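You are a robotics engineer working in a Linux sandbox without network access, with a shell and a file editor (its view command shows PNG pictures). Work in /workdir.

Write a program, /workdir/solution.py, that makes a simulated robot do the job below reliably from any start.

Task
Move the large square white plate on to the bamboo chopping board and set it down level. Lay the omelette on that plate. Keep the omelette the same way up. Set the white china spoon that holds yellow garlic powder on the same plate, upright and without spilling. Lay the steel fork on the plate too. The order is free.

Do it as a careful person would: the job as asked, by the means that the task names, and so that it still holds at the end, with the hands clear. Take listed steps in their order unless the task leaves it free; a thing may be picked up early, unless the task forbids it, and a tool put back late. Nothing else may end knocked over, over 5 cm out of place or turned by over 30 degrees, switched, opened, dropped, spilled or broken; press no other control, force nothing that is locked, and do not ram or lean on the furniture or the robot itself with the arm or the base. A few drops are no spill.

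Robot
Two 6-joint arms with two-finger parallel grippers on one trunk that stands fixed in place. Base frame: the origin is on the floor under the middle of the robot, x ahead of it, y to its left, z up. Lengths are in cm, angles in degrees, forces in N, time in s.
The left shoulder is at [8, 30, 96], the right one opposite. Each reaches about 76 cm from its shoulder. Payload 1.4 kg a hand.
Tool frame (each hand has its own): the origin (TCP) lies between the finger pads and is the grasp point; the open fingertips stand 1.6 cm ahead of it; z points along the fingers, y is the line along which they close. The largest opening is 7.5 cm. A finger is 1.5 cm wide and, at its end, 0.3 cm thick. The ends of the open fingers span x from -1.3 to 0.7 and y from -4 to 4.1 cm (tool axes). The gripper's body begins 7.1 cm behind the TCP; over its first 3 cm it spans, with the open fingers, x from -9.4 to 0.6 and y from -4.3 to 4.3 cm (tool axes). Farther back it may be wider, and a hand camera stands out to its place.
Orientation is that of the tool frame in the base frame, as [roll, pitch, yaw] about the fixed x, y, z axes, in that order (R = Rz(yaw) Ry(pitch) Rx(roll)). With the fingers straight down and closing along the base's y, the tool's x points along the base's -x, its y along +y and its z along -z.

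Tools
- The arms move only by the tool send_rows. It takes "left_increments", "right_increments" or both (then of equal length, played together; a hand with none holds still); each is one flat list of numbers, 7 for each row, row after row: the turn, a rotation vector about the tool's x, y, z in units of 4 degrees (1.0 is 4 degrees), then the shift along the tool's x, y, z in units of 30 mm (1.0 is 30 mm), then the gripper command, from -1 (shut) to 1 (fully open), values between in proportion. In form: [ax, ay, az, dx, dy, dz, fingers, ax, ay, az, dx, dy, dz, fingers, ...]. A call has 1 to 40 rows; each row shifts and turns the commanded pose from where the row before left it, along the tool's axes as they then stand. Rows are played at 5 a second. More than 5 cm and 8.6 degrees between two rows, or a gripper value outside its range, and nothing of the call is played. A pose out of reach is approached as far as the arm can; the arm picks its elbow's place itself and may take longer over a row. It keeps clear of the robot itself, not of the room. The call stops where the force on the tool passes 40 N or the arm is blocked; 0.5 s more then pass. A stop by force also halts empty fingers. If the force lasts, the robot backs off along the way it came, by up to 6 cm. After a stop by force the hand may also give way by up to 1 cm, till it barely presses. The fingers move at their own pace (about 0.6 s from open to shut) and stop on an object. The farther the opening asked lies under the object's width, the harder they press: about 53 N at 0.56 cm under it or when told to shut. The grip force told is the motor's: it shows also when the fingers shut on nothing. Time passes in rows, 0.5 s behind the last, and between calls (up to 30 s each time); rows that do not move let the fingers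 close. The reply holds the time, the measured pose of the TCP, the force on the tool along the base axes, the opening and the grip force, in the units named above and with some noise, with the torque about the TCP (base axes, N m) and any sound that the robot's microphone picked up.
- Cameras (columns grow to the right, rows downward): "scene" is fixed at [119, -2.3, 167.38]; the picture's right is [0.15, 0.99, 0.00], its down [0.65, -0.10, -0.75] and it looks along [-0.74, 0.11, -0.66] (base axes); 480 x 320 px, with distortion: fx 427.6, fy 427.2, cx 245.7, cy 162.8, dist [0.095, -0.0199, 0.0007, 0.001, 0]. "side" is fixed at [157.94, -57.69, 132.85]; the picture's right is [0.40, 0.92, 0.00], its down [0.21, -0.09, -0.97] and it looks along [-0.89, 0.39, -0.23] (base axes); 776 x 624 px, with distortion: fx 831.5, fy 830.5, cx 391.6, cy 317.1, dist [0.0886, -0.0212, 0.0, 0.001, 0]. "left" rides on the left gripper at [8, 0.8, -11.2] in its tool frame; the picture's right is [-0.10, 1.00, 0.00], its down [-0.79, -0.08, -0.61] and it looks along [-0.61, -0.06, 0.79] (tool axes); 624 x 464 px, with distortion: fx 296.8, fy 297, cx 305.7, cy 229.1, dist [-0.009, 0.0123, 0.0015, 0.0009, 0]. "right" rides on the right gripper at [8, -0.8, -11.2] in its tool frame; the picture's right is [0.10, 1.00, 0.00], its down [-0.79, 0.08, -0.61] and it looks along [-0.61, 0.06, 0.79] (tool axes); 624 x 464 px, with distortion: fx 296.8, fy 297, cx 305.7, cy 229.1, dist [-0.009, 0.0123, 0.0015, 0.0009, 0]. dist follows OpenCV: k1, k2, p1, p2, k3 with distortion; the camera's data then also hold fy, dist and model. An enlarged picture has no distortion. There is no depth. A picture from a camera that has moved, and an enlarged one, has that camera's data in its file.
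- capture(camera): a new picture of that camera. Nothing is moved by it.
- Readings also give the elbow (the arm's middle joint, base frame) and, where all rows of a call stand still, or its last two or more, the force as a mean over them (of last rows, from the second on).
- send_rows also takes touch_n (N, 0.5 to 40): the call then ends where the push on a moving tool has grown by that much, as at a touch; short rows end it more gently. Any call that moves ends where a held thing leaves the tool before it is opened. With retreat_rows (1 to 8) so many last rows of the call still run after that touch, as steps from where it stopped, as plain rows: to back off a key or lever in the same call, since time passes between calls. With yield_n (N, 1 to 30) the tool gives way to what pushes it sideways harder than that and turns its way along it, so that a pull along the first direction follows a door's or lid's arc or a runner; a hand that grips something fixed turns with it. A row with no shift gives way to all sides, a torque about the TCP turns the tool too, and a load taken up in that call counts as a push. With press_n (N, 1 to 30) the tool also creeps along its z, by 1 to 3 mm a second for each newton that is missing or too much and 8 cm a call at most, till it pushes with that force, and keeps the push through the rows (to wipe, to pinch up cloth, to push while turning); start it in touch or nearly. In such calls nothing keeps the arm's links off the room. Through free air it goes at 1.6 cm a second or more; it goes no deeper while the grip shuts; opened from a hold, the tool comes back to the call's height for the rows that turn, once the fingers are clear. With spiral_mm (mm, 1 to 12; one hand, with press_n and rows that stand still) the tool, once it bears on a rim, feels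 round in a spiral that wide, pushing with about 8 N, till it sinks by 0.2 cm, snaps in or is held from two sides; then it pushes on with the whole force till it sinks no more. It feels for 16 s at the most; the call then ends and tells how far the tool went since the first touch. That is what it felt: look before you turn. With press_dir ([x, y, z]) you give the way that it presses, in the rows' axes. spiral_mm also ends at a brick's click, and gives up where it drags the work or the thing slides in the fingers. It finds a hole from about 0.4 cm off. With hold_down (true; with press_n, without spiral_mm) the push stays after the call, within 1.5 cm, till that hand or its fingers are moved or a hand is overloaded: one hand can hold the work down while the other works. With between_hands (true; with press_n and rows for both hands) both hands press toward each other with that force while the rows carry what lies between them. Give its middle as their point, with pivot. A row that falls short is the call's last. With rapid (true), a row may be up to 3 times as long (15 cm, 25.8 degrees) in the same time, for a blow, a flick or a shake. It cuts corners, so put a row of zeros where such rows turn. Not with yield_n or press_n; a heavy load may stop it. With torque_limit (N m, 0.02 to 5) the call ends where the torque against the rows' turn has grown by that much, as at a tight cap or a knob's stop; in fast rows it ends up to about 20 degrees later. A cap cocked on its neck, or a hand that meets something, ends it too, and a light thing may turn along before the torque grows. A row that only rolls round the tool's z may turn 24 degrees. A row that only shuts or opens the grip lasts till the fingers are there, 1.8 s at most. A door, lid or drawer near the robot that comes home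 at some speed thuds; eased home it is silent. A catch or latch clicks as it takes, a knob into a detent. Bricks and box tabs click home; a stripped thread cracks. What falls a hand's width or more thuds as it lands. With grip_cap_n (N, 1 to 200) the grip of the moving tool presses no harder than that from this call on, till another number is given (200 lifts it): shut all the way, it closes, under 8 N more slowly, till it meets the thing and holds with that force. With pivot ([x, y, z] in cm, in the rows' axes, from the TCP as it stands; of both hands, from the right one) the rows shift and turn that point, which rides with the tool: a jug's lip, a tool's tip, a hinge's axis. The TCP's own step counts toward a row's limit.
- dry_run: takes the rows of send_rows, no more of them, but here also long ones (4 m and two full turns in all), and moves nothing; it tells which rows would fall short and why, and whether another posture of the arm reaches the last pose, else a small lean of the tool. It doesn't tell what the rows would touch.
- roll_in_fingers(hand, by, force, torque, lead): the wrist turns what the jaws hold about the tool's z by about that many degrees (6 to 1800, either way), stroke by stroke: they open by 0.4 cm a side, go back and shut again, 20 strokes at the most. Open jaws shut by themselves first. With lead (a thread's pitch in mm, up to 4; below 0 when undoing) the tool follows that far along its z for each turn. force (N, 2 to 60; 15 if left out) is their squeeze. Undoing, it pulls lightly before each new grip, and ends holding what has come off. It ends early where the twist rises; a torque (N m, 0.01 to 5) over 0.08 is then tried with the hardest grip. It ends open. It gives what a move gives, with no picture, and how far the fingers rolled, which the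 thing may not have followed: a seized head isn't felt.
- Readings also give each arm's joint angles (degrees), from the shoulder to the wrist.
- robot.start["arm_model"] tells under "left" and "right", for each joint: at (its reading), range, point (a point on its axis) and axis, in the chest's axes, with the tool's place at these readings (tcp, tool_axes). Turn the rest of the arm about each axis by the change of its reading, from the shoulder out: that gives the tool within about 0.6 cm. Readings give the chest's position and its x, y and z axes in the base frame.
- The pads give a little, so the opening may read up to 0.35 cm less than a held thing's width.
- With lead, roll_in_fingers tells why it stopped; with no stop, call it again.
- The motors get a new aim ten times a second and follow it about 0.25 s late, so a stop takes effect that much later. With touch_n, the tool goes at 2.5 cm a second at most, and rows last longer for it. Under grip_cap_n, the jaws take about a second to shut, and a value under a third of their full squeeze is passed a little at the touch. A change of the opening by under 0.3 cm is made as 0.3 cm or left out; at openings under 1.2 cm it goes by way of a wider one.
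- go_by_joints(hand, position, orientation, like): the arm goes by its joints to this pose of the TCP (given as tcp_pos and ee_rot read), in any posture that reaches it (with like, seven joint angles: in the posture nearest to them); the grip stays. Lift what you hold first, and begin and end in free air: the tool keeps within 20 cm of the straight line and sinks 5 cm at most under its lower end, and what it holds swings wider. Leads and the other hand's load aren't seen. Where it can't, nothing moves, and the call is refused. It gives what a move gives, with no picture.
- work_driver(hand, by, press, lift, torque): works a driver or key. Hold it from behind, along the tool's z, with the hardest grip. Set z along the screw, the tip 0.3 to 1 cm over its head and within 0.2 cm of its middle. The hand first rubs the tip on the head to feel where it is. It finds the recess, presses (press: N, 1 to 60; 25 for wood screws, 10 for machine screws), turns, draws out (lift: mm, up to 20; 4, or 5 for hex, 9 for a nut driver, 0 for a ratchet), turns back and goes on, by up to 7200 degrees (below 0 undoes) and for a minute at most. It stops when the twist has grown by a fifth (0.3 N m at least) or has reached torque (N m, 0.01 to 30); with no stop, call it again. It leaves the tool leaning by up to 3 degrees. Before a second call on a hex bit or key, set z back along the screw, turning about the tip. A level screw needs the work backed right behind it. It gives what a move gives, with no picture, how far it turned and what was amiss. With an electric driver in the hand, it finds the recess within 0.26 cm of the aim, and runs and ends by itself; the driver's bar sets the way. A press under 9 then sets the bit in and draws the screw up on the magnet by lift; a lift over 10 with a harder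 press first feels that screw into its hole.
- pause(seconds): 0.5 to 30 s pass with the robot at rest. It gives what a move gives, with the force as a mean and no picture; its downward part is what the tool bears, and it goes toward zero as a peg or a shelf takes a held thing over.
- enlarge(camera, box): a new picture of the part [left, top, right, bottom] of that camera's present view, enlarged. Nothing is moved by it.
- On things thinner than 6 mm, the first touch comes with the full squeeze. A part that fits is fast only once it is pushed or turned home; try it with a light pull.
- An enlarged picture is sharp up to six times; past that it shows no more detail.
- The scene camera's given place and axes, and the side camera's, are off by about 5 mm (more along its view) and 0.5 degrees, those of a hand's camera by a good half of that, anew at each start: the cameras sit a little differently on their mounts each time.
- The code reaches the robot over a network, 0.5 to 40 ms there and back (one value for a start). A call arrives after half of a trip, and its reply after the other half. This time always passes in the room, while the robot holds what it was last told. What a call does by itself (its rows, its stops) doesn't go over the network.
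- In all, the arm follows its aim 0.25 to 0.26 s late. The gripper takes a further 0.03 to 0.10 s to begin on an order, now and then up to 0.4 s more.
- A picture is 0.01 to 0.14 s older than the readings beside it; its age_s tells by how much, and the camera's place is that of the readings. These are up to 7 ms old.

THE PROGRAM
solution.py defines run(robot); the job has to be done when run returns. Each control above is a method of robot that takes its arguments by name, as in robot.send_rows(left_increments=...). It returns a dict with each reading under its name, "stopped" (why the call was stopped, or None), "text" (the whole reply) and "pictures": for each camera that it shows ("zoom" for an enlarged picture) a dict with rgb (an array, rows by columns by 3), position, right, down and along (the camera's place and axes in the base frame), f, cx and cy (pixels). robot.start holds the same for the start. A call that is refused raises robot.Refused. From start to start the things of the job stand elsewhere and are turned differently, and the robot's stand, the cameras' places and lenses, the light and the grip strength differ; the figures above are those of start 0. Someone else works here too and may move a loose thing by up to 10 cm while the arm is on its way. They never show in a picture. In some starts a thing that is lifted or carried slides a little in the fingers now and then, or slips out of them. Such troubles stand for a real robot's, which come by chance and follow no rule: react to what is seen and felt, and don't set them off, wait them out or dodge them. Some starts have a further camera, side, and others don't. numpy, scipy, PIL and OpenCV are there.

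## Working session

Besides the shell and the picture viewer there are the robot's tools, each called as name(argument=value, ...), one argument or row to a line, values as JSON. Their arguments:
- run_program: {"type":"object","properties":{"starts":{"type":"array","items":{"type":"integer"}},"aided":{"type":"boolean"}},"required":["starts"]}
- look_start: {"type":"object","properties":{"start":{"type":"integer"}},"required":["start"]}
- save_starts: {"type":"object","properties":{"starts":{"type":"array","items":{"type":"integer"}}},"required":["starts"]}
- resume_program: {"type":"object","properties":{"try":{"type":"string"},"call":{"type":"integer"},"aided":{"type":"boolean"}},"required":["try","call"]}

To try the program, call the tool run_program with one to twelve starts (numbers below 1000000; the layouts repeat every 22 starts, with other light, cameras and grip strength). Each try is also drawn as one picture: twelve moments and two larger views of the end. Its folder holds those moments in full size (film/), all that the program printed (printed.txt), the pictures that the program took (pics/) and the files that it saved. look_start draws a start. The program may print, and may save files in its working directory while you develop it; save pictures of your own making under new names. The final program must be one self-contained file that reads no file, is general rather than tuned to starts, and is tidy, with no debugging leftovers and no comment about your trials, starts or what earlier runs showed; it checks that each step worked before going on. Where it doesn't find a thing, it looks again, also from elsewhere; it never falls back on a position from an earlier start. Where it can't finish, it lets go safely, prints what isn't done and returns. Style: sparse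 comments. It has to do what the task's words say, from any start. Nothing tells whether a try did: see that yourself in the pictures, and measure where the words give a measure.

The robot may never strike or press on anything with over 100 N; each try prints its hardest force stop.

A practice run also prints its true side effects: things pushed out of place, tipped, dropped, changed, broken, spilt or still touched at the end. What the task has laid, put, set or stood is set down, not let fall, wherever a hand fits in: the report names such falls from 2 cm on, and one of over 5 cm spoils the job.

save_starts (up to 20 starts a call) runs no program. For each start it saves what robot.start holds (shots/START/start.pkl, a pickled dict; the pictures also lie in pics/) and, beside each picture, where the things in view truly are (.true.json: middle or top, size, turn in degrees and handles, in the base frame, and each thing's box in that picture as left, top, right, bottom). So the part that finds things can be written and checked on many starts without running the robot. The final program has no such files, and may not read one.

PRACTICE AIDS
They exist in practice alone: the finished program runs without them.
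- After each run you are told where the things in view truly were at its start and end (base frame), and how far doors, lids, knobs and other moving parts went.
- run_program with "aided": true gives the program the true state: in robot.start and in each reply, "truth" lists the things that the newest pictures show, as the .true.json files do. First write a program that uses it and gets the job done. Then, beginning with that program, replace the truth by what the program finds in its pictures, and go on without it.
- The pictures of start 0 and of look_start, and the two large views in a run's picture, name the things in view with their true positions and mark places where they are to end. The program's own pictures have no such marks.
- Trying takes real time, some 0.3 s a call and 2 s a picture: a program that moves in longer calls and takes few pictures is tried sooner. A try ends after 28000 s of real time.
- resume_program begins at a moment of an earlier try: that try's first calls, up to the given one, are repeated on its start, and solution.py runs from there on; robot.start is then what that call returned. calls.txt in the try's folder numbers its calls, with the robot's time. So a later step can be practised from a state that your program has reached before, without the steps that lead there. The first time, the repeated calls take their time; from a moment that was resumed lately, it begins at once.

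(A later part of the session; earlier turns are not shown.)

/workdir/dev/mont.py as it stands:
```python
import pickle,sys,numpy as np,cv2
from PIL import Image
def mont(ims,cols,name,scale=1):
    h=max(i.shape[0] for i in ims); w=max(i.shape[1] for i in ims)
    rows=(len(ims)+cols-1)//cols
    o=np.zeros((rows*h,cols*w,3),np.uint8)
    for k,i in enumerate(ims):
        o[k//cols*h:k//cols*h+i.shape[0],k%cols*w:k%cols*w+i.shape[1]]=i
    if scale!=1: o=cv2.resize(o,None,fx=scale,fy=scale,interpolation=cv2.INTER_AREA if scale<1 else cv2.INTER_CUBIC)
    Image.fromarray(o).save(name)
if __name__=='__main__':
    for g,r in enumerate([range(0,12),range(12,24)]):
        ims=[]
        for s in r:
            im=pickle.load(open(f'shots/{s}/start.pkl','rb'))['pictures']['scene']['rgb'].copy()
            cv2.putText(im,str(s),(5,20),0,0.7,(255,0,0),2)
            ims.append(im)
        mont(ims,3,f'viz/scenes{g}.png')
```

```bash
cd /workdir && cat src/c_vision.py
```

```text
# ---------------------------------------------------------------- seeing

def yellowness(rgb):
    warm = np.minimum(rgb[..., 0], rgb[..., 1])
    return (warm - rgb[..., 2]) / (warm + rgb[..., 2] + 20)


def sample(image, pixels):
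    pixels = np.clip(pixels, -9, 9999).astype(np.float32)
    return cv2.remap(image, pixels, None, cv2.INTER_LINEAR, borderMode=cv2.BORDER_REPLICATE)


class View:
    """A picture without distortion, its camera's pose, and where nothing hides the counter."""

    def __init__(self, picture):
        self.f, self.centre = picture["f"], np.array([picture["cx"], picture["cy"]])
        axes = np.array([picture["right"], picture["down"], picture["along"]]).T
        self.given = self.pose = Pose(np.array(picture["position"], float), turn(turn_of(axes)))
        self.rgb = picture["rgb"].astype(np.float32)
        self.free = np.zeros(self.rgb.shape[:2], np.float32)
        self.free[2:-2, 2:-2] = 1
        if picture.get("dist") is not None:
            lens = [np.array([[self.f, 0, self.centre[0]], [0, fy, self.centre[1]], [0, 0, 1]])
                    for fy in (picture.get("fy", self.f), self.f)]
            pixels = cv2.initUndistortRectifyMap(lens[0], np.array(picture["dist"], float), None, lens[1],
                                                 self.free.shape[::-1], cv2.CV_32FC2)[0]
            self.rgb, self.free = sample(self.rgb, pixels), sample(self.free, pixels)
            self.free[[0, -1]] = self.free[:, [0, -1]] = 0
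        self.rgb = cv2.GaussianBlur(self.rgb, (0, 0), 0.6)
        self.grey = self.rgb.mean(2)
        self.yellow = yellowness(self.rgb)
        bright = self.grey >= np.median(self.grey)
        self.cast = np.percentile(self.yellow[bright], 20)

    def project(self, points, pose=None):
        seen = (pose or self.pose).local(points)
        return self.f * seen[..., :2] / np.maximum(seen[..., 2:], 0.3) + self.centre

    def shadow(self, points, margin):
        """The pixels that a convex body covers."""
        mask = np.zeros(self.free.shape, np.uint8)
        points = points[self.pose.local(points)[:, 2] > 0.5]
        if len(points) > 2:
            hull = cv2.convexHull(self.project(points).round().astype(np.int32))
            cv2.fillConvexPoly(mask, hull, 1)
            cv2.polylines(mask, [hull], True, 1, 2 * margin + 1)
        return mask > 0

    def hide(self, bodies, margin=4):
        for points in bodies:
            self.free[self.shadow(points, margin)] = 0

    def features(self, points, step):
        """What the picture shows on a grid of points, from -1 to 1, and how much that counts."""
        pixels = self.project(points)
        stretch = [np.linalg.norm(np.gradient(pixels, axis=a), axis=2) for a in (0, 1)]
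        trust = sample(self.free, pixels) * np.minimum(np.sqrt(stretch[0] * stretch[1]), 2.0) ** 0.5
        rgb = cv2.GaussianBlur(sample(self.rgb, pixels), (0, 0), 0.7)
        trust = cv2.erode(trust.astype(np.float32), np.ones((3, 3)))
        yellow = np.clip((yellowness(rgb) - self.cast - 0.07) / 0.04, -1, 1)
        red = (rgb[..., 0] - rgb[..., 1]) / (rgb[..., 0] + rgb[..., 1] + 20)
        blur = lambda a, cm: cv2.GaussianBlur(a, (0, 0), cm / step)
        mottle = blur(np.abs(red - blur(red, 0.5)), 0.4)
        grey = rgb.mean(2)
        ground = cv2.medianBlur(grey.astype(np.uint8), 2 * round(2.2 / step) + 1)
        streak = np.abs(grey - ground) / (ground + 20.0)
        slope_x, slope_y = np.gradient(np.log(grey + 20))
        slope = slope_x + 1j * slope_y
        return {"yellow": yellow,
                "toasted": np.clip(mottle / 0.008 - 1.5, -1, 1),
                "steel": np.clip(streak / 0.07, 0, 2) * (yellow < 0) - 1,
                "edge": slope ** 2 / (np.abs(slope) ** 2 + 0.006 ** 2)}, trust


def search(shape, views, ground, low, high, step, yaws):
    """The pose between two corners that best explains the views, and its score (at most 1)."""
    pad = int((shape.size + 2.5) / step)
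    xs, ys = (np.arange(a - pad * step, b + (pad + 0.5) * step, step) for a, b in zip(low, high))
    x, y = np.meshgrid(xs, ys, indexing="ij")
    floor = ground(x, y)
    marks = [(np.array(m[:2]), round(m[2] / (2 * step)), m[3], m[4]) for m in shape.marks]
    layers = {}
    for height in {m[1] for m in marks}:
        z = np.mean([m[2] for m, k in zip(shape.marks, marks) if k[1] == height])
        seen = [view.features(np.stack([x, y, floor + z], -1), step) for view in views]
        total = np.maximum(sum(trust for _, trust in seen), 0.3)
        layers[height] = {key: sum(f[key] * trust for f, trust in seen) / total for key in seen[0][0]}
        edge = layers[height]["edge"]
        layers[height]["edge"] = edge.real.astype(np.float32), edge.imag.astype(np.float32)
    rows, columns = len(xs) - 2 * pad, len(ys) - 2 * pad
    best, pose = -np.inf, None
    for yaw in yaws:
        score = np.zeros((rows, columns), np.float32)
        spin = rot("z", yaw)[:2, :2] / step
        for place, height, feature, weight in marks:
            i, j = pad + np.rint(spin @ place).astype(int)
            window = slice(i, i + rows), slice(j, j + columns)
            if isinstance(feature, str):
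                score += np.float32(weight) * layers[height][feature][window]
            else:
                double = np.radians(2 * (feature + yaw))
                for part, share in zip(layers[height]["edge"], (np.cos(double), np.sin(double))):
                    score += np.float32(weight * share) * part[window]
        i, j = np.unravel_index(score.argmax(), score.shape)
        if score[i, j] > best:
            best, pose = float(score[i, j]), flat_pose(xs[i + pad], ys[j + pad], floor[i + pad, j + pad], yaw)
    return pose, best


def find(shape, views, ground, low, high):
    """The pose, and how well the part of the shape that is in view matches."""
    stride = max(np.degrees(1.3 * shape.step / shape.size), 3.0)
    pose, _ = search(shape, views, ground, low, high, shape.step, np.arange(0, shape.period, stride))
    pose, score = search(shape, views, level(pose.p[2] - gaps(pose.carry(shape.feet), ground).min()),
                         pose.p[:2] - 3 * shape.step, pose.p[:2] + 3 * shape.step,
                         shape.step / 2.5, pose.yaw + np.linspace(-1.5, 1.5, 13) * stride)
    marks = pose.carry(np.array([mark[:3] for mark in shape.marks]))
    seen = np.max([sample(view.free, view.project(marks)[None])[0] for view in views], 0)
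    return pose, score / max(seen @ np.abs([mark[4] for mark in shape.marks]), 0.5)


def gaps(points, ground):
    return points[..., 2] - ground(points[..., 0], points[..., 1])


def board_silhouette(board, eye):
    """Points on the board's outline as seen from the eye, and the outline's direction there."""
    points, normals = BOARD_OUTLINE
    eye = board.local(eye)
    facing = ((eye[:2] - points) * normals).sum(1)
    rise = eye[2] - BOARD_HEIGHT / 2
    out, up = np.stack([np.full(len(points), rise), -facing]) / np.hypot(rise, facing)
    z = np.where(facing > 0, BOARD_BEVEL, BOARD_HEIGHT - BOARD_BEVEL) + BOARD_BEVEL * up
    return (np.c_[points - normals * BOARD_BEVEL * (1 - out[:, None]), z],
            np.c_[-normals[:, 1], normals[:, 0], 0 * z])


def jacobian(function, x, step=1e-3):
    base = function(x)
    return np.stack([(function(x + step * e) - base) / step for e in np.eye(len(x))], -1)


class Fit:
    """Parameters with a prior, fitted to the board's outline in one picture after another."""

    def __init__(self, mean, spread):
        self.mean, self.spread = np.array(mean, float), np.array(spread, float)
        self.x, self.cov, self.terms = self.mean.copy(), np.diag(self.spread ** 2), []

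    def solve(self, terms, x, scale=1.0):
        def residuals(x):
            miss = np.concatenate([term(x) for term in terms])
            soft = np.sign(miss) * scale * np.sqrt(np.log1p((miss / scale) ** 2))
            return np.r_[soft / 2.5, (x - self.mean) / self.spread]

        result = least_squares(residuals, x, x_scale=self.spread, max_nfev=12, ftol=1e-4)
        return result.x, np.linalg.inv(result.jac.T @ result.jac)

    def add(self, term):
        self.terms.append(term)
        self.x, self.cov = self.solve(self.terms, self.x)

    def add_outline(self, view, poses):
        """poses(x) gives camera and board. Tells whether the outline was seen."""
        def pixels(x, points):
            camera, board = poses(x)
            return view.project(board.carry(points), camera)

        x = self.x
        for reach in (70, 25, 10, 5, 3):
            camera, board = poses(x)
            points, along = board_silhouette(board, camera.p)
            at = pixels(x, points)
            normals = (pixels(x, points + 0.05 * along) - at) @ [[0, 1], [-1, 0]]
            normals /= np.linalg.norm(normals, axis=1, keepdims=True) + 1e-9
            offsets = np.arange(-reach - 1, reach + 1.1, 0.5)
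            lines = at[:, None] + offsets[:, None] * normals[:, None]
            yellow, free = sample(view.yellow, lines), sample(view.free, lines) > 0.99
            free = free[:, :-4] & free[:, 4:]
            drop = (yellow[:, :-4] - yellow[:, 4:]) * free
            offsets = offsets[2:-2]
            if reach > 20:
                x = self.guess(x, lambda x: (pixels(x, points) * normals).sum(1), drop, offsets, reach)
                continue
            rows, peak = np.arange(len(at)), drop.argmax(1).clip(1, len(offsets) - 2)
            before, top, after = (drop[rows, peak + k] for k in (-1, 0, 1))
            found = (top > 0.035) & (top >= np.maximum(before, after)) & free.all(1)
            if found.sum() < 40:
                return False
            shift = offsets[peak] + 0.25 * (before - after) / np.minimum(before - 2 * top + after, -1e-6)
            edge, normals, points = (at + shift[:, None] * normals)[found], normals[found], points[found]

            def term(x, edge=edge, normals=normals, points=points):
                return ((pixels(x, points) - edge) * normals).sum(1)

            x, cov = self.solve(self.terms + [term], x, reach / 3)
        if (np.abs(term(x)) < 1.5).sum() < max(40, 0.65 * free.all(1).sum()):
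            return False
        self.terms.append(term)
        self.x, self.cov = x, cov
        return True

    def guess(self, x, across, drop, offsets, reach):
        """The likely parameters that put most of the outline on edges."""
        trials = np.random.default_rng(0).multivariate_normal(0 * x, self.cov, 6000) * reach / 60
        trials[0] = 0
        shifts = trials @ jacobian(across, x).T
        near = ndimage.gaussian_filter1d(np.clip(drop, 0, 0.1), reach / 6, axis=1)
        index = np.rint((shifts - offsets[0]) * 2).clip(0, len(offsets) - 1).astype(int)
        near[:, [0, -1]] = 0
        return x + trials[near[np.arange(len(near)), index].sum(1).argmax()]
```

```bash
cd /workdir && cat src/d_arm.py src/e_room.py
```

```text
# ---------------------------------------------------------------- one arm

SAG = np.array([0.0, 0.06, -0.06, 0.39, 1.1, 1.1])  # degrees per N m that the motors do not read
GIVE = np.array([0.75, 0.75, 0.75, 5.7, 5.7, 5.7])  # and those that they do read
LINK_WEIGHTS, HAND_MIDDLE = np.array([14.4, 9.6, 4.6, 3.9, 7.4]), [-4.2, 0, -10.5]
SWING_PLAY = 0.14
FRICTION_LAG = np.array([0.17, 0.3, 0.3, 0.25, 0.25, 0.2])
# Joint offsets, shift and tilt of the mount, shift and turn of the camera.
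ERROR_MEAN = [0, 0.15, 0.7, 0, 0, 0, 0, 0, -0.3, 0, -1.05, 0, 0, 0, 0, 0, 0]
ERROR_SPREAD = [1, 0.6, 0.8, 3, 3, 3, 1.6, 1.3, 0.6, 0.6, 0.6, 0.3, 0.3, 0.3, 0.3, 0.3, 0.3]
NO_LOAD = 0.0, np.zeros(3)
TIP_MARKS = np.array([[0.62, -3.93, 1.6], [0.62, 3.93, 1.6]])


class Stopped(Trouble):
    """The robot cut a move short."""


def eased(count):
    t = np.arange(1, count + 1) / count
    return t - np.sin(2 * np.pi * t) / (4 * np.pi)


def between(start, end, t):
    return Pose(start.p + t * (end.p - start.p), turn(t * turn_of(end.R @ start.R.T)) @ start.R)


def backed(pose, back, up=0.0):
    return pose.shifted(up * UP - back * pose.R[..., 2])


def apart(a, b):
    return np.linalg.norm(a.p - b.p), np.linalg.norm(turn_of(a.R @ b.R.T))


class Arm:
    """Poses are true ones; joint angles are the motors'."""

    def __init__(self, robot, hand):
        self.robot, self.hand = robot, hand
        self.read(robot.start)
        self.aim, self.bias, self.gap = self.reading, np.zeros(6), FULL_OPENING
        self.mount = self.reading.inverse() @ View(robot.start["pictures"][hand]).given
        self.errors = Fit(ERROR_MEAN, ERROR_SPREAD)
        self.load = NO_LOAD
        self.calibrated = False

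    def read(self, reply):
        self.reply = reply
        self.reading = Pose(np.array(reply[self.hand + "_tcp_pos"], float),
                            Rotation.from_euler("xyz", reply[self.hand + "_ee_rot"], degrees=True).as_matrix())
        self.q = joints(self.hand, self.reading)
        self.opening, self.squeeze = reply[self.hand + "_opening"], reply[self.hand + "_grasp_force"]

    def torques(self, q, own):
        bones, tool = skeleton(self.hand, q), forward(self.hand, q)
        swung = rot("z", q[0])
        axes = [UP, swung[:, 1], swung[:, 1], swung[:, 1], (tool.R @ rot("z", -q[5]))[:, 0], tool.R[:, 2]]
        weights = np.r_[own * LINK_WEIGHTS, self.load[0]]
        places = np.vstack([(bones[:-1] + bones[1:]) / 2, bones[-1], tool.carry(np.array([HAND_MIDDLE, self.load[1]]))])
        return np.array([np.cross(weights[first:] @ (places[first:] - bones[pivot]), -UP) @ axis / 100
                         for axis, pivot, first in zip(axes, (0, 0, 1, 2, 3, 3), (0, 0, 1, 2, 4, 4))])

    def sag(self, q):
        return SAG * self.torques(q, 1)

    def droop(self, q):
        return -GIVE * self.torques(q, 0)

    def footing(self, x):
        tilt = turn([x[9], x[10], 0])
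        return Pose(MOUNT[self.hand] + x[6:9] - tilt @ MOUNT[self.hand], tilt)

    def bent(self, q):
        play = -SWING_PLAY * np.sign(joints(self.hand, self.aim)[0] - q[0])
        return q + self.sag(q) + [play, 0, 0, 0, 0, 0]

    def tool_at(self, bent, x):
        return self.footing(x) @ forward(self.hand, bent + x[:6])

    def lens(self, x):
        return Pose(self.mount.p + x[11:14], turn(x[14:17]) @ self.mount.R)

    @property
    def pose(self):
        return self.tool_at(self.bent(self.q), self.errors.x)

    def pose_at(self, q):
        return self.tool_at(q + self.sag(q), self.errors.x)

    def rough_motors(self, poses):
        return joints(self.hand, self.footing(self.errors.x).inverse() @ poses) - self.errors.x[:6]

    def motors(self, pose):
        q = self.rough_motors(pose)
        return q - self.sag(q)

    def room(self, poses):
        """Degrees left to the nearest joint limit."""
        q = self.rough_motors(poses)
        return np.minimum(slack(q), slack(q + self.errors.x[:6]) + 1)

    def bodies(self):
        bones = skeleton(self.hand, self.q)
        cube = box_points(*[(-5, 5)] * 3)
        links = [np.vstack([a + cube, b + cube]) for a, b in zip(bones[:-1], bones[1:])]
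        stalk = np.vstack([box_points((-2, 8), (-1.5, 1.5), (-13.5, -11.5))])
        return links + [self.pose.carry(part) for part in hand_parts(self.opening) + [stalk]]

    def look(self):
        view = View(self.robot.capture(camera=self.hand)["pictures"][self.hand])
        view.bent = self.bent(joints(self.hand, view.given @ self.mount.inverse()))
        self.place_view(view)
        tool = view.pose @ self.lens(self.errors.x).inverse()
        view.hide([tool.carry(part) for part in hand_parts(self.opening)[:4]], 5 if self.calibrated else 10)
        return view

    def place_view(self, view):
        view.pose = self.tool_at(view.bent, self.errors.x) @ self.lens(self.errors.x)

    def learn_board(self, view, board):
        return self.errors.add_outline(view, lambda x: (self.tool_at(view.bent, x) @ self.lens(x), board))

    def learn_fingertips(self, views):
        """The open fingers are what stays dark in all the views."""
        view, grey, tips = views[0], np.max([v.grey for v in views], 0), []
        for guess in view.project(TIP_MARKS, self.mount):
            x, y = np.meshgrid(guess[0] + np.arange(-22, 22, 0.25), guess[1] + np.arange(-22, 28, 0.25))
            window = sample(grey, np.dstack([x, y]))
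            labels, _ = ndimage.label(window < (np.percentile(window, 3) + np.percentile(window, 70)) / 2)
            finger = labels == np.bincount(labels[-1], labels[-1] > 0).argmax()
            if not labels[-1].any() or finger[0].any():
                return
            top = y[finger].min()
            tips.append([x[finger & (y < top + 2)].mean(), top])
        self.errors.add(lambda x: np.repeat(view.project(TIP_MARKS, self.lens(x)) - tips, 12, 0).ravel())

    def rows(self, aims):
        steps = [a.inverse() @ b for a, b in zip([self.aim] + aims, aims)]
        fingers = 2 * self.gap / FULL_OPENING - 1
        return {self.hand + "_increments":
                [float(v) for step in steps for v in (*turn_of(step.R) / 4, *step.p / 3, fingers)]}

    def can_follow(self, path):
        aims = [forward(self.hand, path[k]) for k in np.unique(np.linspace(0, len(path) - 1, 30).astype(int))]
        try:
            return "every row is in reach" in self.robot.dry_run(**self.rows(aims))["text"]
        except self.robot.Refused:
            return False

    def play(self, path, rest=1, **options):
        """Sends the motors through these joint angles."""
        aims = [self.aim]
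        for q in path:
            start, goal = aims[-1], forward(self.hand, q)
            distance, angle = apart(start, goal)
            count = int(max(distance / 4.5, angle / 8)) + 1
            aims += [between(start, goal, (k + 1) / count) for k in range(count)]
        aims = aims[1:] + aims[-1:] * rest
        while aims:
            now, aims = aims[:40], aims[40:]
            self.read(self.robot.send_rows(**self.rows(now), **options))
            self.aim = now[-1]
            if self.reply["stopped"] or "out of reach" in self.reply["text"]:
                self.aim, self.bias = self.reading, np.zeros(6)
                raise Stopped(self.reply["stopped"] or "out of reach")

    def follow(self, path, free=True, **options):
        """Like play, but ahead of the joints' friction and lag, which it learns in free air."""
        path = np.array(path)
        moving = np.clip((path - np.vstack([[self.q] * 3, path])[:len(path)]) / 0.2, -1, 1)
        self.play([q + FRICTION_LAG * m + self.bias + self.droop(q) for q, m in zip(path, moving)], **options)
        if free:
            self.bias = np.clip(self.bias + 0.8 * np.abs(moving[-1]) * (path[-1] - self.q), -4, 4)

    def trace(self, poses, **options):
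        path = np.array([self.motors(pose) for pose in poses])
        if slack(path).min() < min(slack(self.q), 0) - 0.5:
            raise Trouble("the way is out of reach")
        self.follow(path, **options)

    def glide(self, goal, pace=1.5, **options):
        """Straight to the goal, at about pace cm a row."""
        start = self.pose
        distance, angle = apart(start, goal)
        self.trace([between(start, goal, t) for t in eased(int(max(distance, angle / 2.5) / pace) + 2)], **options)

    def settle(self, goal, within=0.3, tries=3):
        for _ in range(tries):
            distance, angle = apart(self.pose, goal)
            if distance < within and angle < 8 * within:
                break
            self.follow([self.motors(goal)])

    def lower(self, goal):
        """The last of the way down, gently and far enough."""
        self.glide(backed(goal, 0, 0.7), 0.6)
        self.glide(goal, 0.25, free=False)
        short = self.pose.p[2] - goal.p[2]
        if short > 0.15:
            self.play([joints(self.hand, self.aim.shifted(-min(short, 0.4) * UP))])

    def grip(self, gap, force=None, rest=1):
        self.gap = float(np.clip(gap, 0, FULL_OPENING))
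        self.play([], rest, **({"grip_cap_n": force} if force else {}))


# ---------------------------------------------------------------- what stands where

AREA = np.array([30.0, -50.0]), np.array([72.0, 65.0])
SUPPORTS = "scale", "board", "plate"


class Room(dict):
    """The things' poses by name."""

    def only(self, *names):
        return Room({name: pose for name, pose in self.items() if name in names})

    def without(self, *names):
        return self.only(*(set(self) - set(names)))

    def height(self, x, y, margin=0.0):
        top = np.full(np.shape(x), COUNTER)
        for name, pose in self.items():
            u, v, _ = np.moveaxis(pose.local(np.stack([x, y, top], -1)), -1, 0)
            over = SHAPES[name].distance(u, v) < margin
            top = np.maximum(top, over * (pose.p[2] + SHAPES[name].top(u, v)))
        return top

    def headroom(self, points, margin=0.0):
        """How far each set of points can sink."""
        return gaps(points, lambda x, y: self.height(x, y, margin)).min(-1)

    def clearance(self, points):
        """How near each set of points comes to a thing."""
        near = np.full(points.shape[:-2], 9.0)
        for name, pose in self.items():
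            u, v, w = np.moveaxis(pose.local(points), -1, 0)
            near = np.minimum(near, np.maximum(SHAPES[name].distance(u, v), w - SHAPES[name].top(u, v)).min(-1))
        return near

    def body(self, name):
        shape = SHAPES[name]
        top = np.c_[shape.feet[:, :2] * 1.05, shape.top(*shape.feet[:, :2].T) + 0.2]
        return self[name].carry(np.vstack([shape.feet, top]))

    def is_laid(self, name):
        """Whether the plate stands flat on the board, or a thing lies well on the plate."""
        if name not in self or "plate" not in self:
            return False
        if name == "plate":
            return board_distance(*self["board"].local(self["plate"].p)[:2]) < -PLATE_FOOT - 0.5
        feet = SHAPES[name].feet
        feet = self[name].carry(feet[feet[:, 2] < 0.3])
        return (np.hypot(*self["plate"].local(self[name].p)[:2]) < GRIPS[name].leeway
                and plate_distance(*self["plate"].local(feet).T[:2]).max() < 0)

    def way_across(self, points, start, end, height, pace):
        """Level poses that keep the points that high over everything between two places."""
        swing = wrap(end.yaw - start.yaw)
        length = max(np.linalg.norm(end.p - start.p), abs(swing) / 4, 1.0)
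        t = np.r_[0, eased(int(1.5 * length / pace) + 2)]
        x, y, _ = (start.p + t[:, None] * (end.p - start.p)).T
        need = height - self.headroom(flat_pose(x, y, 0, start.yaw + t * swing).carry(points), 1.2)
        z = (need - 0.8 * length * np.abs(t[:, None] - t)).max(1)
        return flat_pose(x, y, z, start.yaw + t * swing)


# ---------------------------------------------------------------- choosing holds and places

# Where along it and how askew a thing may be taken, its height and width there, the fingers' opening before and
# on it, their force, how far its ends droop, its place on the plate, and how far from the middle it may end.
Grip = namedtuple("Grip", "stations skews height width opening shut force droop slot leeway")
GRIPS = {"omelette": Grip((0,), range(-20, 21, 10), 1.2, 5.7, 7.5, 3.9, 6, 2.6, (0, -3.2), 5.5),
         "spoon": Grip((0,), range(-40, 41, 10), 1.3, 4.1, 6.0, 0, 15, 0, (0.5, 3.0), 5.0),
         "fork": Grip((-2, -0.5, 1), (-10, 0, 10), 0.9, 0.8, 2.6, 0, 30, 0, (0.5, 7.1), 9.0)}
PINCH = np.array([-0.05, 0.0, 0.7])
TIP_GAP, RELEASE = 0.2, 0.9
RIM_OPENING, RIM_PINCH, RIM_DEPTH = 1.7, np.array([-0.9, 0.0, 0.0]), 1.4
PLATE_WEIGHT, PLATE_LIFT = 5.5, 1.7

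# The hold is the tool's pose in the thing's frame, the place the thing's pose at the end.
Plan = namedtuple("Plan", "merit arm hold place")


def hover(pose):
    return backed(pose, 3.0, 3.0)


def hand_points(opening):
    return np.vstack(hand_parts(opening))


def enough(value, least, plenty):
    """Nought when there is plenty, -1 at the least that will do, and hopeless below it."""
    return np.where(value < least, -np.inf, -(np.maximum(plenty - value, 0) / (plenty - least)) ** 2)


def ease_of_reach(arm, *stacks):
    return enough(np.min([arm.room(poses) for poses in stacks], 0), 2.5, 14)


def board_views(room, arm):
    """Hand poses that show the board well, each as unlike the others as can be."""
    board, plate = room["board"], room["plate"]
    x, y, z, heading, lean, roll = np.hstack([
        combinations(np.arange(24, 53, 4), board.p[1] + np.arange(-30, 31, 6), (101, 104, 108),
                     np.arange(-100, 101, 20), *manner)
        for manner in (((0, 15, 30), (0,)), ((60, 75), (-90, 90)))])
    poses = Pose(np.c_[x, y, z], tool_axes(heading, lean) @ rot("z", roll))
    poses = poses.pick(arm.room(poses) > 12)
    hand = poses.carry(np.vstack([PALM[::3], CAMERA[::3]]))
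    poses = poses.pick((hand[..., 2].min(1) > COUNTER + 10) & (hand[..., 0].min(1) > 17))
    eyes = poses @ arm.mount
    edge = BOARD_OUTLINE[0][::4]
    marks = board.carry(np.c_[edge, np.full(len(edge), 0.5)])
    seen = eyes.inverse().carry(marks)
    u, v = np.moveaxis(seen[..., :2] / np.maximum(seen[..., 2:], 0.1), -1, 0)
    rays = eyes.p[:, None] - marks
    crossing = plate.local(marks + rays * (plate.p[2] + PLATE_HEIGHT - marks[:, 2:]) / rays[..., 2:])
    worth = ((np.abs(u) < 0.92) & (v > -0.66) & (v < 0.2) & ((v < -0.1) | (np.abs(np.abs(u) - 0.45) > 0.2))
             & (plate_distance(crossing[..., 0], crossing[..., 1]) > 1.5)
             & (rays[..., 2] > 0.25 * np.linalg.norm(rays, axis=2))).mean(1)
    good = worth > 0.75 * worth.max()
    poses, worth = poses.pick(good), worth[good]
    q = arm.rough_motors(poses) * [1.5, 1, 1, 1, 1, 0.5]
    chosen = [worth.argmax()]
    while True:
        yield poses.pick(chosen[-1])
        chosen.append((np.linalg.norm(q[:, None] - q[chosen], axis=2).min(1) * worth).argmax())


def rim_holds():
    side, aside, slant, flip = combinations((0, 90, 180, 270), (-12, 0, 12), range(-45, 46, 15), (-1, 1))
    out = rot("z", side + aside)[..., 0]
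    radii = np.arange(10, 15, 0.02)
    edge = radii[np.abs(plate_distance(*(out[:, :2].T[..., None] * radii))).argmin(1)]
    x, y, _ = (out * (edge - RIM_DEPTH)[:, None]).T

    def middle(x, y):
        return (plate_top(x, y) + plate_bottom(x, y)) / 2

    normal = np.c_[middle(x - 0.5, y) - middle(x + 0.5, y), middle(x, y - 0.5) - middle(x, y + 0.5), 0 * x + 1]
    normal /= np.linalg.norm(normal, axis=1, keepdims=True)
    across = np.cross(out, normal)
    across /= np.linalg.norm(across, axis=1, keepdims=True)
    R = np.stack([across, normal, np.cross(across, normal)], -1)
    R = np.where((R[..., 2] * out).sum(1)[:, None, None] > 0, R @ rot("y", 180), R) @ rot("y", slant) @ rot("z", 90 - 90 * flip)
    return Pose(np.c_[x, y, middle(x, y)] - R @ RIM_PINCH, R), -0.5 * (slant / 45) ** 2 - 0.1 * np.abs(aside) / 12


def plate_plans(room, arm):
    """Ways to pinch the plate's rim and set it on the board, the best first."""
    def merit(tools, room):
        parts = [backed(tools, back).carry(part) for back in (0, 2, 4.5) for part in hand_parts(RIM_OPENING)]
        fingers = np.min([room.without("plate").headroom(p, 0.5) for k, p in enumerate(parts) if k % 5 < 2], 0)
        body = np.min([room.headroom(p, 1.0) for k, p in enumerate(parts) if k % 5 >= 2], 0)
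        return (enough(fingers, 0.1, 0.7) + enough(body, 0.5, 1.5)
                + ease_of_reach(arm, tools, backed(tools, 4.5), backed(tools, 0, 3), backed(tools, 4.5, 6)))

    plate, board = room["plate"], room["board"]
    away = (plate.p - board.p) * [1, 1, 0]
    middle = board.p + 1.2 * away / np.linalg.norm(away) + BOARD_HEIGHT * UP
    holds, taking = rim_holds()
    taking = taking + merit(plate @ holds, room)
    holds, taking = holds.pick(np.isfinite(taking)), taking[np.isfinite(taking)]
    plans = []
    for swing in range(-45, 46, 15) if len(taking) else ():
        place = flat_pose(*middle, plate.yaw + swing)
        total = taking + merit(place @ holds, Room(room, plate=place)) - 0.3 * abs(swing) / 45
        plans += [Plan(total[k], arm, holds.pick(k), place) for k in np.flatnonzero(np.isfinite(total))]
    return sorted(plans, key=lambda plan: -plan.merit)


def top_holds(room, arm, name):
    """Ways to take a thing from above, the best first."""
    grip, thing = GRIPS[name], room[name]
    station, skew, flip, lean, bank = combinations(grip.stations, grip.skews, (0, 180), range(0, 46, 5),
                                                   (-16, -8, 0, 8, 16))
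    R = tool_axes(skew + flip, lean, bank)
    tools = thing @ Pose(np.c_[station, 0 * skew, 0 * skew] - R @ PINCH, R)
    ground = room.only(*SUPPORTS) if thing.p[2] > COUNTER + 0.1 else Room()
    tools = tools.shifted((TIP_GAP - ground.headroom(tools.carry(np.vstack(finger_points(grip.opening)))))[:, None] * UP)
    bite = thing.p[2] + grip.height - np.max([tools.carry(f)[..., 2].min(1) for f in finger_points(grip.width)], 0)
    merit = (ease_of_reach(arm, tools, hover(tools), backed(tools, 0, 3 + grip.droop)) + enough(bite, 0.25, 0.8)
             - 0.8 * (skew / max(grip.skews)) ** 2 - 0.3 * (lean / 45) ** 2 - 0.02 * np.abs(bank) - 0.05 * np.abs(station))
    tools, merit = tools.pick(np.isfinite(merit)), merit[np.isfinite(merit)]
    others = room.without(*ground)
    clear = np.minimum(others.clearance(tools.carry(np.vstack(finger_points(grip.opening)))),
                       room.clearance(tools.carry(np.vstack([PALM, MOTOR, CAMERA]))) - 0.5)
    merit = merit + 2 * enough(clear, 0.0, 0.8)
    return [(merit[k], thing.inverse() @ tools.pick(k)) for k in np.argsort(-merit) if np.isfinite(merit[k])]


def best_place(room, arm, name, hold):
    """Where on the plate the thing goes best, held like this: side by side, pointing away from the arm."""
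    grip, shape, plate = GRIPS[name], SHAPES[name], room["plate"]
    bearing = np.degrees(np.arctan2(*(plate.p - MOUNT["left"])[1::-1]))
    ahead, aside, swing = combinations((-1, 0, 1), (-1.2, -0.6, 0, 0.6, 1.2), range(-30, 31, 10))
    flip = 180 * (hold.R[0, 0] > 0)
    places = flat_pose(*plate.p, bearing) @ flat_pose(ahead + grip.slot[0] * (-1 if flip else 1),
                                                      aside + grip.slot[1], 0, swing + flip)
    dish, others = room.only("plate"), room.without(name, *SUPPORTS)
    places = places.shifted(-dish.headroom(places.carry(shape.feet))[:, None] * UP)
    fingers = hold.carry(np.vstack(finger_points(grip.width + RELEASE)))
    body = hold.carry(np.vstack([PALM, MOTOR, CAMERA]))
    drop = np.maximum(0.05 - dish.headroom(places.carry(fingers)), 0)
    places = places.shifted(drop[:, None] * UP)
    tools, feet = places @ hold, places.carry(shape.feet)
    overhang = plate_distance(*np.moveaxis(plate.local(feet), -1, 0)[:2]).max(1)
    merit = (ease_of_reach(arm, tools, hover(tools), backed(tools, 0, 3.5 + grip.droop)) + enough(-drop, -1.0, 0)
             + 1.5 * enough(others.clearance(places.carry(fingers)), 0.0, 0.6)
             + 1.5 * enough(others.clearance(feet * [1, 1, 0]), 0.15, 1.0)
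             + enough(room.without(name).clearance(places.carry(body)), 0.4, 1.2) + enough(-overhang, -1.5, 0.3)
             - 0.1 * np.abs(ahead) - 0.4 * np.abs(aside) - 0.8 * (swing / 30) ** 2)
    return merit.max(), places.pick(merit.argmax())


def laying_plan(room, arm, name):
    best = None
    for merit, hold in top_holds(room, arm, name)[:80]:
        if best and merit < best.merit:
            break
        more, place = best_place(room, arm, name, hold)
        if np.isfinite(more) and (best is None or merit + more > best.merit):
            best = Plan(merit + more, arm, hold, place)
    return best
```

```bash
cd /workdir && cat src/f_job.py; cat dev/build.py dev/trace.py dev/lib.py
```

```text
# ---------------------------------------------------------------- the job

STEPS = {"plate": "the plate is not on the board", "omelette": "the omelette is not on the plate",
         "spoon": "the garlic spoon is not on the plate", "fork": "the fork is not on the plate"}


class Lost(Trouble):
    """A thing is not where it was taken to be."""


class Job:
    def __init__(self, robot):
        self.robot = robot
        self.arms = {hand: Arm(robot, hand) for hand in MOUNT}
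        self.left = self.arms["left"]
        self.scene = View(robot.start["pictures"]["scene"])
        self.room = Room()
        self.done = set()
        self.at_work = self.hold = None
        self.searches = 0

    # ------------------------------------------------------------ getting about

    def travel(self, arm, goal, pace=4.0):
        """By the joints, in an arc that clears everything."""
        start, end = arm.q, arm.motors(goal)
        points = hand_points(arm.gap)
        for lift in range(0, 41, 5):
            def way(t):
                return start + t * (end - start) - [0, lift * np.sin(np.pi * t), 0, 0, 0, 0]

            poses = [arm.pose_at(way(t)) for t in np.linspace(0, 1, 21)]
            swept = np.array([pose.carry(points) for pose in poses])
            over = np.minimum(self.room.headroom(swept, 1.5), swept[..., 2].min(1) - COUNTER - 3)
            steps = np.array([apart(a, b) for a, b in zip(poses, poses[1:])]).max(0) * 20
            path = [way(t) for t in eased(int(1.4 * max(steps[0], steps[1] / 1.8) / pace) + 2)]
            if over.min() >= min(over[0], over[-1], 2.5) - 0.3 and arm.can_follow(path):
                return arm.follow(path)
        raise Trouble(f"the {arm.hand} arm has no free way")

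    def park(self, arm):
        side = np.sign(MOUNT[arm.hand][1])
        goal = Pose(np.array([21.0, 35 * side, 105]), tool_axes(18 * side, 20))
        if arm.pose.p[2] < COUNTER:
            arm.glide(Pose(np.r_[arm.pose.p[:2] - [3, 0], COUNTER + 10], arm.pose.R), 2.5)
        if apart(arm.pose, goal)[0] > 2:
            self.travel(arm, goal)

    # ------------------------------------------------------------ looking

    def zoom(self, low, high):
        """An enlarged scene picture of that part of the counter."""
        corners = self.scene.project(box_points(*zip(low, high), (COUNTER, COUNTER + 5)))
        size = np.array(self.scene.free.shape[::-1])
        box = np.r_[corners.min(0).clip(0, size - 40), corners.max(0).clip(40, size)]
        view = View(self.robot.enlarge(camera="scene", box=[int(v) for v in box])["pictures"]["zoom"])
        view.pose = self.scene.pose
        for arm in self.arms.values():
            view.hide(arm.bodies())
        return view

    def around(self, name, reach):
        return self.room[name].p[:2] - reach, self.room[name].p[:2] + reach

    def zoom_on(self, name, spare=4.0):
        return self.zoom(*self.around(name, SHAPES[name].size + spare))

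    def overview(self, x, y):
        """What the left hand sees of that spot from high up."""
        arm = self.left
        heading = np.degrees(np.arctan2(*((x, y) - MOUNT["left"][:2])[::-1]))
        back, lean = combinations(range(2, 36, 2), range(0, 41, 5))
        poses = Pose([x, y, COUNTER + 15] - back[:, None] * rot("z", heading)[:, 0], tool_axes(heading, lean))
        seen = (poses @ arm.mount).inverse().carry(np.array([[x, y, COUNTER + 2]]))[:, 0]
        merit = enough(arm.room(poses), 4, 10) - 5 * np.abs(seen[:, 1] / seen[:, 2] + 0.33) - 0.02 * lean
        if arm.gap < FULL_OPENING:
            arm.grip(FULL_OPENING)
        self.travel(arm, poses.pick(merit.argmax()))
        return arm.look()

    def match(self, name, views, area):
        if name in GRIPS:
            return find(SHAPES[name], views, self.room.only("board", "plate").height, *area)
        return find(SHAPES[name], views, level(COUNTER + SCALE_HEIGHT * (name == "plate")), *area)

    def locate(self, name, views, area):
        """Finds the thing anew, and tells how far it has moved and turned."""
        pose, score = self.match(name, views, area)
        if score < SHAPES[name].sure:
            raise Lost(f"the {name} is not to be seen")
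        before, period = self.room.get(name, pose), SHAPES[name].period
        self.room[name] = flat_pose(*pose.p, before.yaw + wrap(pose.yaw - before.yaw, period))
        return apart(before, self.room[name])

    def confirm(self, name, views, within, turned):
        distance, angle = self.locate(name, views, self.around(name, 12))
        if distance > within or angle > turned:
            raise Lost(f"the {name} has been moved")

    def survey(self):
        """Finds board and plate, and sets the scene camera right by the board."""
        self.room.clear()
        whole = self.zoom(*AREA)
        for name in ("board", "plate"):
            self.locate(name, [whole], AREA)
        view, board = self.zoom_on("board", 0), self.room["board"]
        view.hide([self.room.body("plate")])

        def poses(x):
            return Pose(view.given.p + x[:3], turn(x[3:6]) @ view.given.R), flat_pose(x[6], x[7], COUNTER, x[8])

        fit = Fit([0] * 6 + [*board.p[:2], board.yaw], [0.5] * 3 + [0.4] * 3 + [0.6, 0.6, 2])
        if fit.add_outline(view, poses):
            self.scene.pose, self.room["board"] = poses(fit.x)
        self.locate("plate", [self.zoom_on("plate")], self.around("plate", 2))
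        self.room["scale"] = flat_pose(*self.room["plate"].p[:2], COUNTER, 0)

    def calibrate(self, arm):
        arm.errors, views = Fit(ERROR_MEAN, ERROR_SPREAD), []
        arm.grip(FULL_OPENING)
        for goal in itertools.islice(board_views(self.room, arm), 14):
            try:
                self.travel(arm, goal)
            except Trouble:
                continue
            view = arm.look()
            view.hide([self.room.body("plate")], 8 if views else 25)
            if arm.learn_board(view, self.room["board"]):
                views.append(view)
            if len(views) == 6:
                break
        if len(views) < 4:
            raise Lost(f"the {arm.hand} hand's camera does not see the board")
        arm.learn_fingertips(views)
        board = self.room["board"]
        self.confirm("board", [self.zoom_on("board")], 1.0, 3)
        self.room["board"], arm.calibrated = board, True

    def seek(self, names):
        """Looks over the counter, each time from other places."""
        x, y = self.room["board"].p[:2] + [(-3, 0), (7, 6), (-8, -7)][self.searches % 3]
        spots = (-20, -2) if "plate" in names else (16, 32)
        self.searches += 1
        views = [self.overview(x, y + ahead) for ahead in spots]
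        self.park(self.left)
        area = np.array([AREA[0][0], y + spots[0] - 26]), np.array([AREA[1][0], y + spots[1] + 18])
        views.append(self.zoom(*area))
        for name in names:
            pose, score = self.match(name, views, area)
            if score > 0.7 * SHAPES[name].sure:
                self.room[name] = pose
            elif name in GRIPS:
                self.room.pop(name, None)

    # ------------------------------------------------------------ taking hold and letting go

    def is_holding(self):
        arm, name = self.at_work
        if name == "plate":
            return 0.12 < arm.opening < 1.2 and arm.gap == 0
        grip = GRIPS[name]
        if grip.shut:
            return arm.gap == grip.shut and arm.squeeze > 0.4
        return arm.gap == 0 and 0.3 * grip.width < arm.opening < grip.width + 1.3

    def check_hold(self):
        if not self.is_holding():
            raise Lost(f"the {self.at_work[1]} is not in the fingers")

    def let_go(self):
        """Sets down what is still held, frees the fingers and lifts the hand clear."""
        arm, name = self.at_work
        hold, self.hold = self.hold, None
        if hold and self.is_holding():
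            thing = arm.pose @ hold.inverse()
            sink = self.room.without(name).headroom(thing.carry(SHAPES[name].feet))
            arm.glide(backed(arm.pose, 0, -sink), 0.4, free=False)
        self.release()

    def release(self):
        arm, name = self.at_work
        self.hold = None
        if arm.load is not NO_LOAD:
            goal = arm.pose
            arm.load, arm.bias = NO_LOAD, np.zeros(6)
            arm.trace([goal], free=False)
        if name == "plate":
            arm.grip(RIM_OPENING, rest=3)
            arm.glide(backed(arm.pose, 4.5), 0.8, free=False)
            arm.glide(backed(arm.pose, 0, 6))
        else:
            arm.grip(max(arm.gap, arm.opening + RELEASE, GRIPS[name].width + RELEASE), rest=4)
            start = arm.pose
            arm.glide(backed(start, 0, 2.6), 0.7, free=False)
            arm.glide(hover(start))
        self.at_work = None

    # ------------------------------------------------------------ the plate

    def plate_plan(self):
        for arm in self.arms.values():
            for plan in plate_plans(self.room, arm)[:6]:
                take, put = self.room["plate"] @ plan.hold, plan.place @ plan.hold
                stops = [backed(take, 4.5, 6), backed(take, 4.5), take, put, backed(put, 4.5), backed(put, 4.5, 6)]
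                ends = [arm.q] + [arm.motors(pose) for pose in stops]
                if arm.can_follow(np.vstack([np.linspace(a, b, 6) for a, b in zip(ends, ends[1:])])):
                    return plan
        raise Trouble("the plate is out of reach")

    def take_plate(self, arm, hold):
        arm.grip(RIM_OPENING)
        self.travel(arm, backed(self.room["plate"] @ hold, 4.5, 6))
        self.confirm("plate", [self.zoom_on("plate")], 1.0, 5)
        take = self.room["plate"] @ hold
        arm.glide(backed(take, 4.5))
        arm.settle(backed(take, 4.5))
        self.at_work = arm, "plate"
        arm.glide(take, 0.8)
        arm.settle(take, tries=1)
        self.confirm("plate", [self.zoom_on("plate")], 0.7, 5)
        arm.grip(0, 200, rest=4)
        self.check_hold()
        self.hold = self.room["plate"].inverse() @ arm.pose

    def carry_plate(self, arm, place):
        start, end = arm.pose @ self.hold.inverse(), place.shifted(PLATE_LIFT * UP)
        arm.trace([between(start, end, t) @ self.hold for t in eased(int(apart(start, end)[0]) + 3)])
        arm.settle(end @ self.hold, 0.4)
        self.check_hold()
        self.room["plate"] = end

    def move_plate(self):
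        plan = self.plate_plan()
        arm, place = plan.arm, plan.place
        if arm is not self.left:
            self.park(self.left)
        if not arm.calibrated:
            return self.calibrate(arm)
        self.take_plate(arm, plan.hold)
        lifted = backed(arm.pose, 0, PLATE_LIFT)
        arm.load = PLATE_WEIGHT, self.hold.inverse().p
        arm.glide(lifted, 0.4)
        arm.settle(lifted)
        self.carry_plate(arm, place)
        board, view = self.room["board"], self.zoom_on("board", 8)
        view.hide([self.room.body("plate")])
        if self.locate("board", [view], self.around("board", 11))[0] > 1.5:
            place = place.shifted(self.room["board"].p - board.p)
            self.carry_plate(arm, place)
        else:
            self.room["board"] = board
        arm.glide(place @ self.hold, 0.4, free=False)
        self.room["plate"] = place
        self.release()
        if arm is not self.left:
            self.park(arm)
        self.locate("plate", [self.overview(*place.p[:2]), self.zoom_on("plate")], self.around("plate", 6))

    # ------------------------------------------------------------ the things

    def close_in(self, name):
        """Brings the hand over the thing, until a fresh look agrees with the plan."""
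        arm = self.left
        if arm.gap < FULL_OPENING:
            arm.grip(FULL_OPENING)
        for _ in range(5):
            plan = laying_plan(self.room, arm, name)
            if plan is None:
                raise Trouble(f"there is no safe way to take the {name}")
            self.travel(arm, hover(self.room[name] @ plan.hold))
            view = arm.look()
            moves = [self.locate(name, [view], self.around(name, 12))]
            views = [view, self.zoom(*self.around(name, 20))]
            for other in set(GRIPS) & set(self.room) - self.done - {name}:
                if apart(self.room[other], self.room[name])[0] < 18 + SHAPES[other].size:
                    with contextlib.suppress(Lost):
                        moves.append((self.locate(other, views, self.around(other, 11))[0] / 2, 0))
            if (np.array(moves) < (0.8, 10)).all():
                return plan
        raise Lost(f"the {name} does not stay in place")

    def look_at_hold(self):
        """Notes how the thing now sits in the fingers."""
        arm, name = self.at_work
        self.check_hold()
        if not GRIPS[name].droop:
            thing = arm.pose @ self.hold.inverse()
            seen, score = find(SHAPES[name], [arm.look()], level(thing.p[2]), thing.p[:2] - 3, thing.p[:2] + 3)
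            if score > SHAPES[name].sure and abs(wrap(seen.yaw - thing.yaw)) < 50:
                self.hold = Pose(seen.p, rot("z", seen.yaw - thing.yaw) @ thing.R).inverse() @ arm.pose

    def lay(self, name):
        arm, grip = self.left, GRIPS[name]
        plan = self.close_in(name)
        arm.grip(grip.opening)
        arm.glide(backed(self.room[name] @ plan.hold, 0, 2.8))
        self.at_work = arm, name
        self.confirm(name, [arm.look()], 0.8, 10)
        arm.lower(self.room[name] @ plan.hold)
        arm.grip(grip.shut, grip.force, rest=7)
        self.check_hold()
        self.hold = self.room[name].inverse() @ arm.pose
        self.look_at_hold()
        start = flat_pose(*(arm.pose @ self.hold.inverse()).p, (arm.pose @ self.hold.inverse()).yaw)
        del self.room[name]
        merit, place = best_place(self.room, arm, name, self.hold)
        if not np.isfinite(merit):
            place = plan.place
        feet = SHAPES[name].feet
        feet = feet - grip.droop * (0.3 + 0.7 * np.abs(feet[:, :1]) / SHAPES[name].size) * UP
        way = self.room.way_across(np.vstack([feet, self.hold.carry(hand_points(arm.opening))]), start, place, 1.0, 1.2)
        arm.glide(way.pick(0) @ self.hold, 0.7)
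        self.check_hold()
        arm.trace([way.pick(k) @ self.hold for k in range(1, len(way.p))])
        self.look_at_hold()
        arm.glide(backed(place @ self.hold, 0, way.p[-1, 2] - place.p[2]), 0.7)
        arm.lower(place @ self.hold)
        self.room[name] = place
        self.release()
        arm.grip(FULL_OPENING, rest=2)
        self.locate(name, [arm.look()], self.around(name, 3))

    # ------------------------------------------------------------ all in turn

    def next_thing(self):
        """The first that is easy to take, or else the easiest."""
        waiting = [name for name in GRIPS if name not in self.done]
        if any(name not in self.room for name in waiting):
            self.seek(waiting)
        merits = {}
        for name in waiting:
            if self.room.is_laid(name):
                return name
            plan = name in self.room and laying_plan(self.room, self.left, name)
            if plan:
                merits[name] = max(plan.merit, -9) if plan.merit < -2 else 0
        if not merits:
            raise Lost(f"the {waiting[0]} is not to be found, or cannot be taken")
        return max(merits, key=merits.get)

    def inspect(self):
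        """Looks whether everything is where it belongs."""
        views = [self.overview(*self.room["plate"].p[:2])]
        self.park(self.left)
        views.append(self.zoom_on("plate"))
        for name in STEPS:
            self.done.discard(name)
            self.locate(name, views, self.around(name, 5))
            if self.room.is_laid(name):
                self.done.add(name)

    def step(self):
        """Does the next thing that is needed, and tells whether all is done."""
        if not self.left.calibrated:
            for arm in self.arms.values():
                self.park(arm)
            self.survey()
            self.calibrate(self.left)
        elif "plate" not in self.done:
            if not self.room.is_laid("plate"):
                self.move_plate()
            if self.room.is_laid("plate"):
                self.done.add("plate")
        elif self.done != set(STEPS):
            name = self.next_thing()
            if not self.room.is_laid(name):
                self.lay(name)
            if self.room.is_laid(name):
                self.done.add(name)
        else:
            self.inspect()
            return self.done == set(STEPS)
        return False

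    def recover(self):
        """Frees the hand and looks afresh for what is not yet in place."""
        if self.at_work:
            self.let_go()
        if not self.left.calibrated:
            return
        self.park(self.arms["right"])
        if "plate" in self.done:
            for name in set(GRIPS) - self.done:
                self.room.pop(name, None)
        else:
            self.seek(["board", "plate"])


def run(robot):
    job, trouble = Job(robot), None
    for _ in range(24):
        try:
            if trouble:
                job.recover()
                trouble = None
            if job.step():
                return
        except Trouble as error:
            trouble = error
    with contextlib.suppress(Trouble):
        if job.at_work:
            job.let_go()
        for arm in job.arms.values():
            job.park(arm)
    print("Not done:", "; ".join(STEPS[name] for name in STEPS if name not in job.done), f"({trouble})")
import glob,sys
src=''.join(open(f).read() for f in sorted(glob.glob('/workdir/src/[a-z]_*.py')))
for f in sys.argv[1:]: src+='\n\n'+open(f).read()
open('/workdir/solution.py','w').write(src)
import functools
def fmt(v):
    if isinstance(v,Pose):
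        return f"({v.p[0]:.2f} {v.p[1]:.2f} {v.p[2]:.2f} y{v.yaw:.0f})" if v.p.ndim==1 else 'poses'
    if isinstance(v,Shape): return v.name
    if isinstance(v,Arm): return v.hand
    if isinstance(v,Plan): return f"plan m={v.merit:.2f} lean={np.degrees(np.arcsin(-v.hold.R[2,0])):.0f} bank={np.degrees(np.arcsin(v.hold.R[2,1])):.0f} hold={fmt(v.hold)} place={fmt(v.place)}"
    if isinstance(v,float): return f"{v:.2f}"
    if isinstance(v,tuple): return ' '.join(fmt(a) for a in v)
    if isinstance(v,(str,int,type(None))): return str(v)
    return '.'
DEV={'views':[],'finds':[]}
def traced(owner,name,extra=None):
    f=owner[name] if isinstance(owner,dict) else getattr(owner,name)
    def g(*a,**k):
        try: r=f(*a,**k)
        except Exception as e:
            print(f"#{DEV['robot'].n} {name} {fmt(a)} !! {type(e).__name__} {e}"); raise
        print(f"#{DEV['robot'].n} {name} {fmt(a) if not extra else extra(r,*a,**k)}"+('' if extra or r is None else ' -> '+fmt(r)))
        return r
    if isinstance(owner,dict): owner[name]=g
    else: setattr(owner,name,g)
def miss(arm,goal):
    return f"miss {arm.pose.p-goal.p} {turn_of(arm.pose.R@goal.R.T).round(1)} z={arm.pose.p[2]:.2f} bias {arm.bias} F={arm.reply[arm.hand+'_wrist_force']} o={arm.opening}"
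def found(r,shape,views,ground,low,high):
    T=DEV['robot'].truth; s=''
    ids=[]
    for v in views:
        if not hasattr(v,'id'): v.id=len(DEV['views']); DEV['views'].append(dump_view(v))
        ids.append(v.id)
    t=None
    if T:
        P=truth_poses(list(T.values())); job=DEV['job']
        if 'board' in job.room and 'G' not in DEV and shape.name!='board' and len(job.room)>2:
            G=job.room['board']@P['board'].inverse()
            DEV['G']=G if abs(wrap(G.yaw))<90 else job.room['board']@flat_pose(0,0,0,180)@P['board'].inverse()
        if shape.name in P:
            t=DEV.get('G',flat_pose(0,0,0,0))@P[shape.name]; s=f" off {r[0].p-t.p} {wrap(r[0].yaw-t.yaw,shape.period):.0f}"
    DEV['finds'].append(dict(name=shape.name,ids=ids,low=low,high=high,pose=tuple(r[0]),score=r[1],truth=t and tuple(t),room={k:tuple(v) for k,v in DEV['job'].room.items()},n=DEV['robot'].n))
    return f"{shape.name} {len(views)}v {fmt(r[0])} score {r[1]:.2f}{s}"
traced(globals(),'find',found)
for n in ('laying_plan',): traced(globals(),n)
for n in ('move_plate','plate_plan','lay','seek','survey','recover','let_go','inspect','next_thing','close_in'): traced(Job,n)
traced(Arm,'lower',lambda r,a,g:miss(a,g))
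traced(Job,'look_at_hold',lambda r,j:fmt(j.hold))
traced(Job,'calibrate',lambda r,job,a:f"{a.hand} {a.errors.x} {[round(float(np.median(np.abs(f(a.errors.x)))),2) for f in a.errors.terms]} t={a.reply['time']}")
traced(Job,'travel',lambda r,job,a,g,*x:miss(a,g))
traced(Arm,'glide',lambda r,a,g,*x,**k:miss(a,g))
traced(Arm,'settle',lambda r,a,g,*x,**k:miss(a,g))
traced(Arm,'grip',lambda r,a,*x,**k:f"{x} o={a.opening} f={a.reply[a.hand+'_grasp_force']} z={a.pose.p[2]:.2f}")
_init=Job.__init__
def init(self,robot): DEV['job']=self; _init(self,robot)
Job.__init__=init
_run=globals().get('run') or (lambda robot: Job(robot).work())
def run(robot):
    DEV['robot']=robot=Logged(robot); t=time.time()
    try: _run(robot)
    finally:
        robot.save(); pickle.dump({k:DEV[k] for k in ('views','finds')},open('views.pkl','wb')); print('real',round(time.time()-t))
import glob,pickle,json,sys,time
sys.path.insert(0,'/workdir/dev')
for _f in sorted(glob.glob('/workdir/src/[a-z]_*.py'))+['/workdir/dev/tp.py']: exec(compile(open(_f).read(),_f,'exec'))
from mont import mont
```

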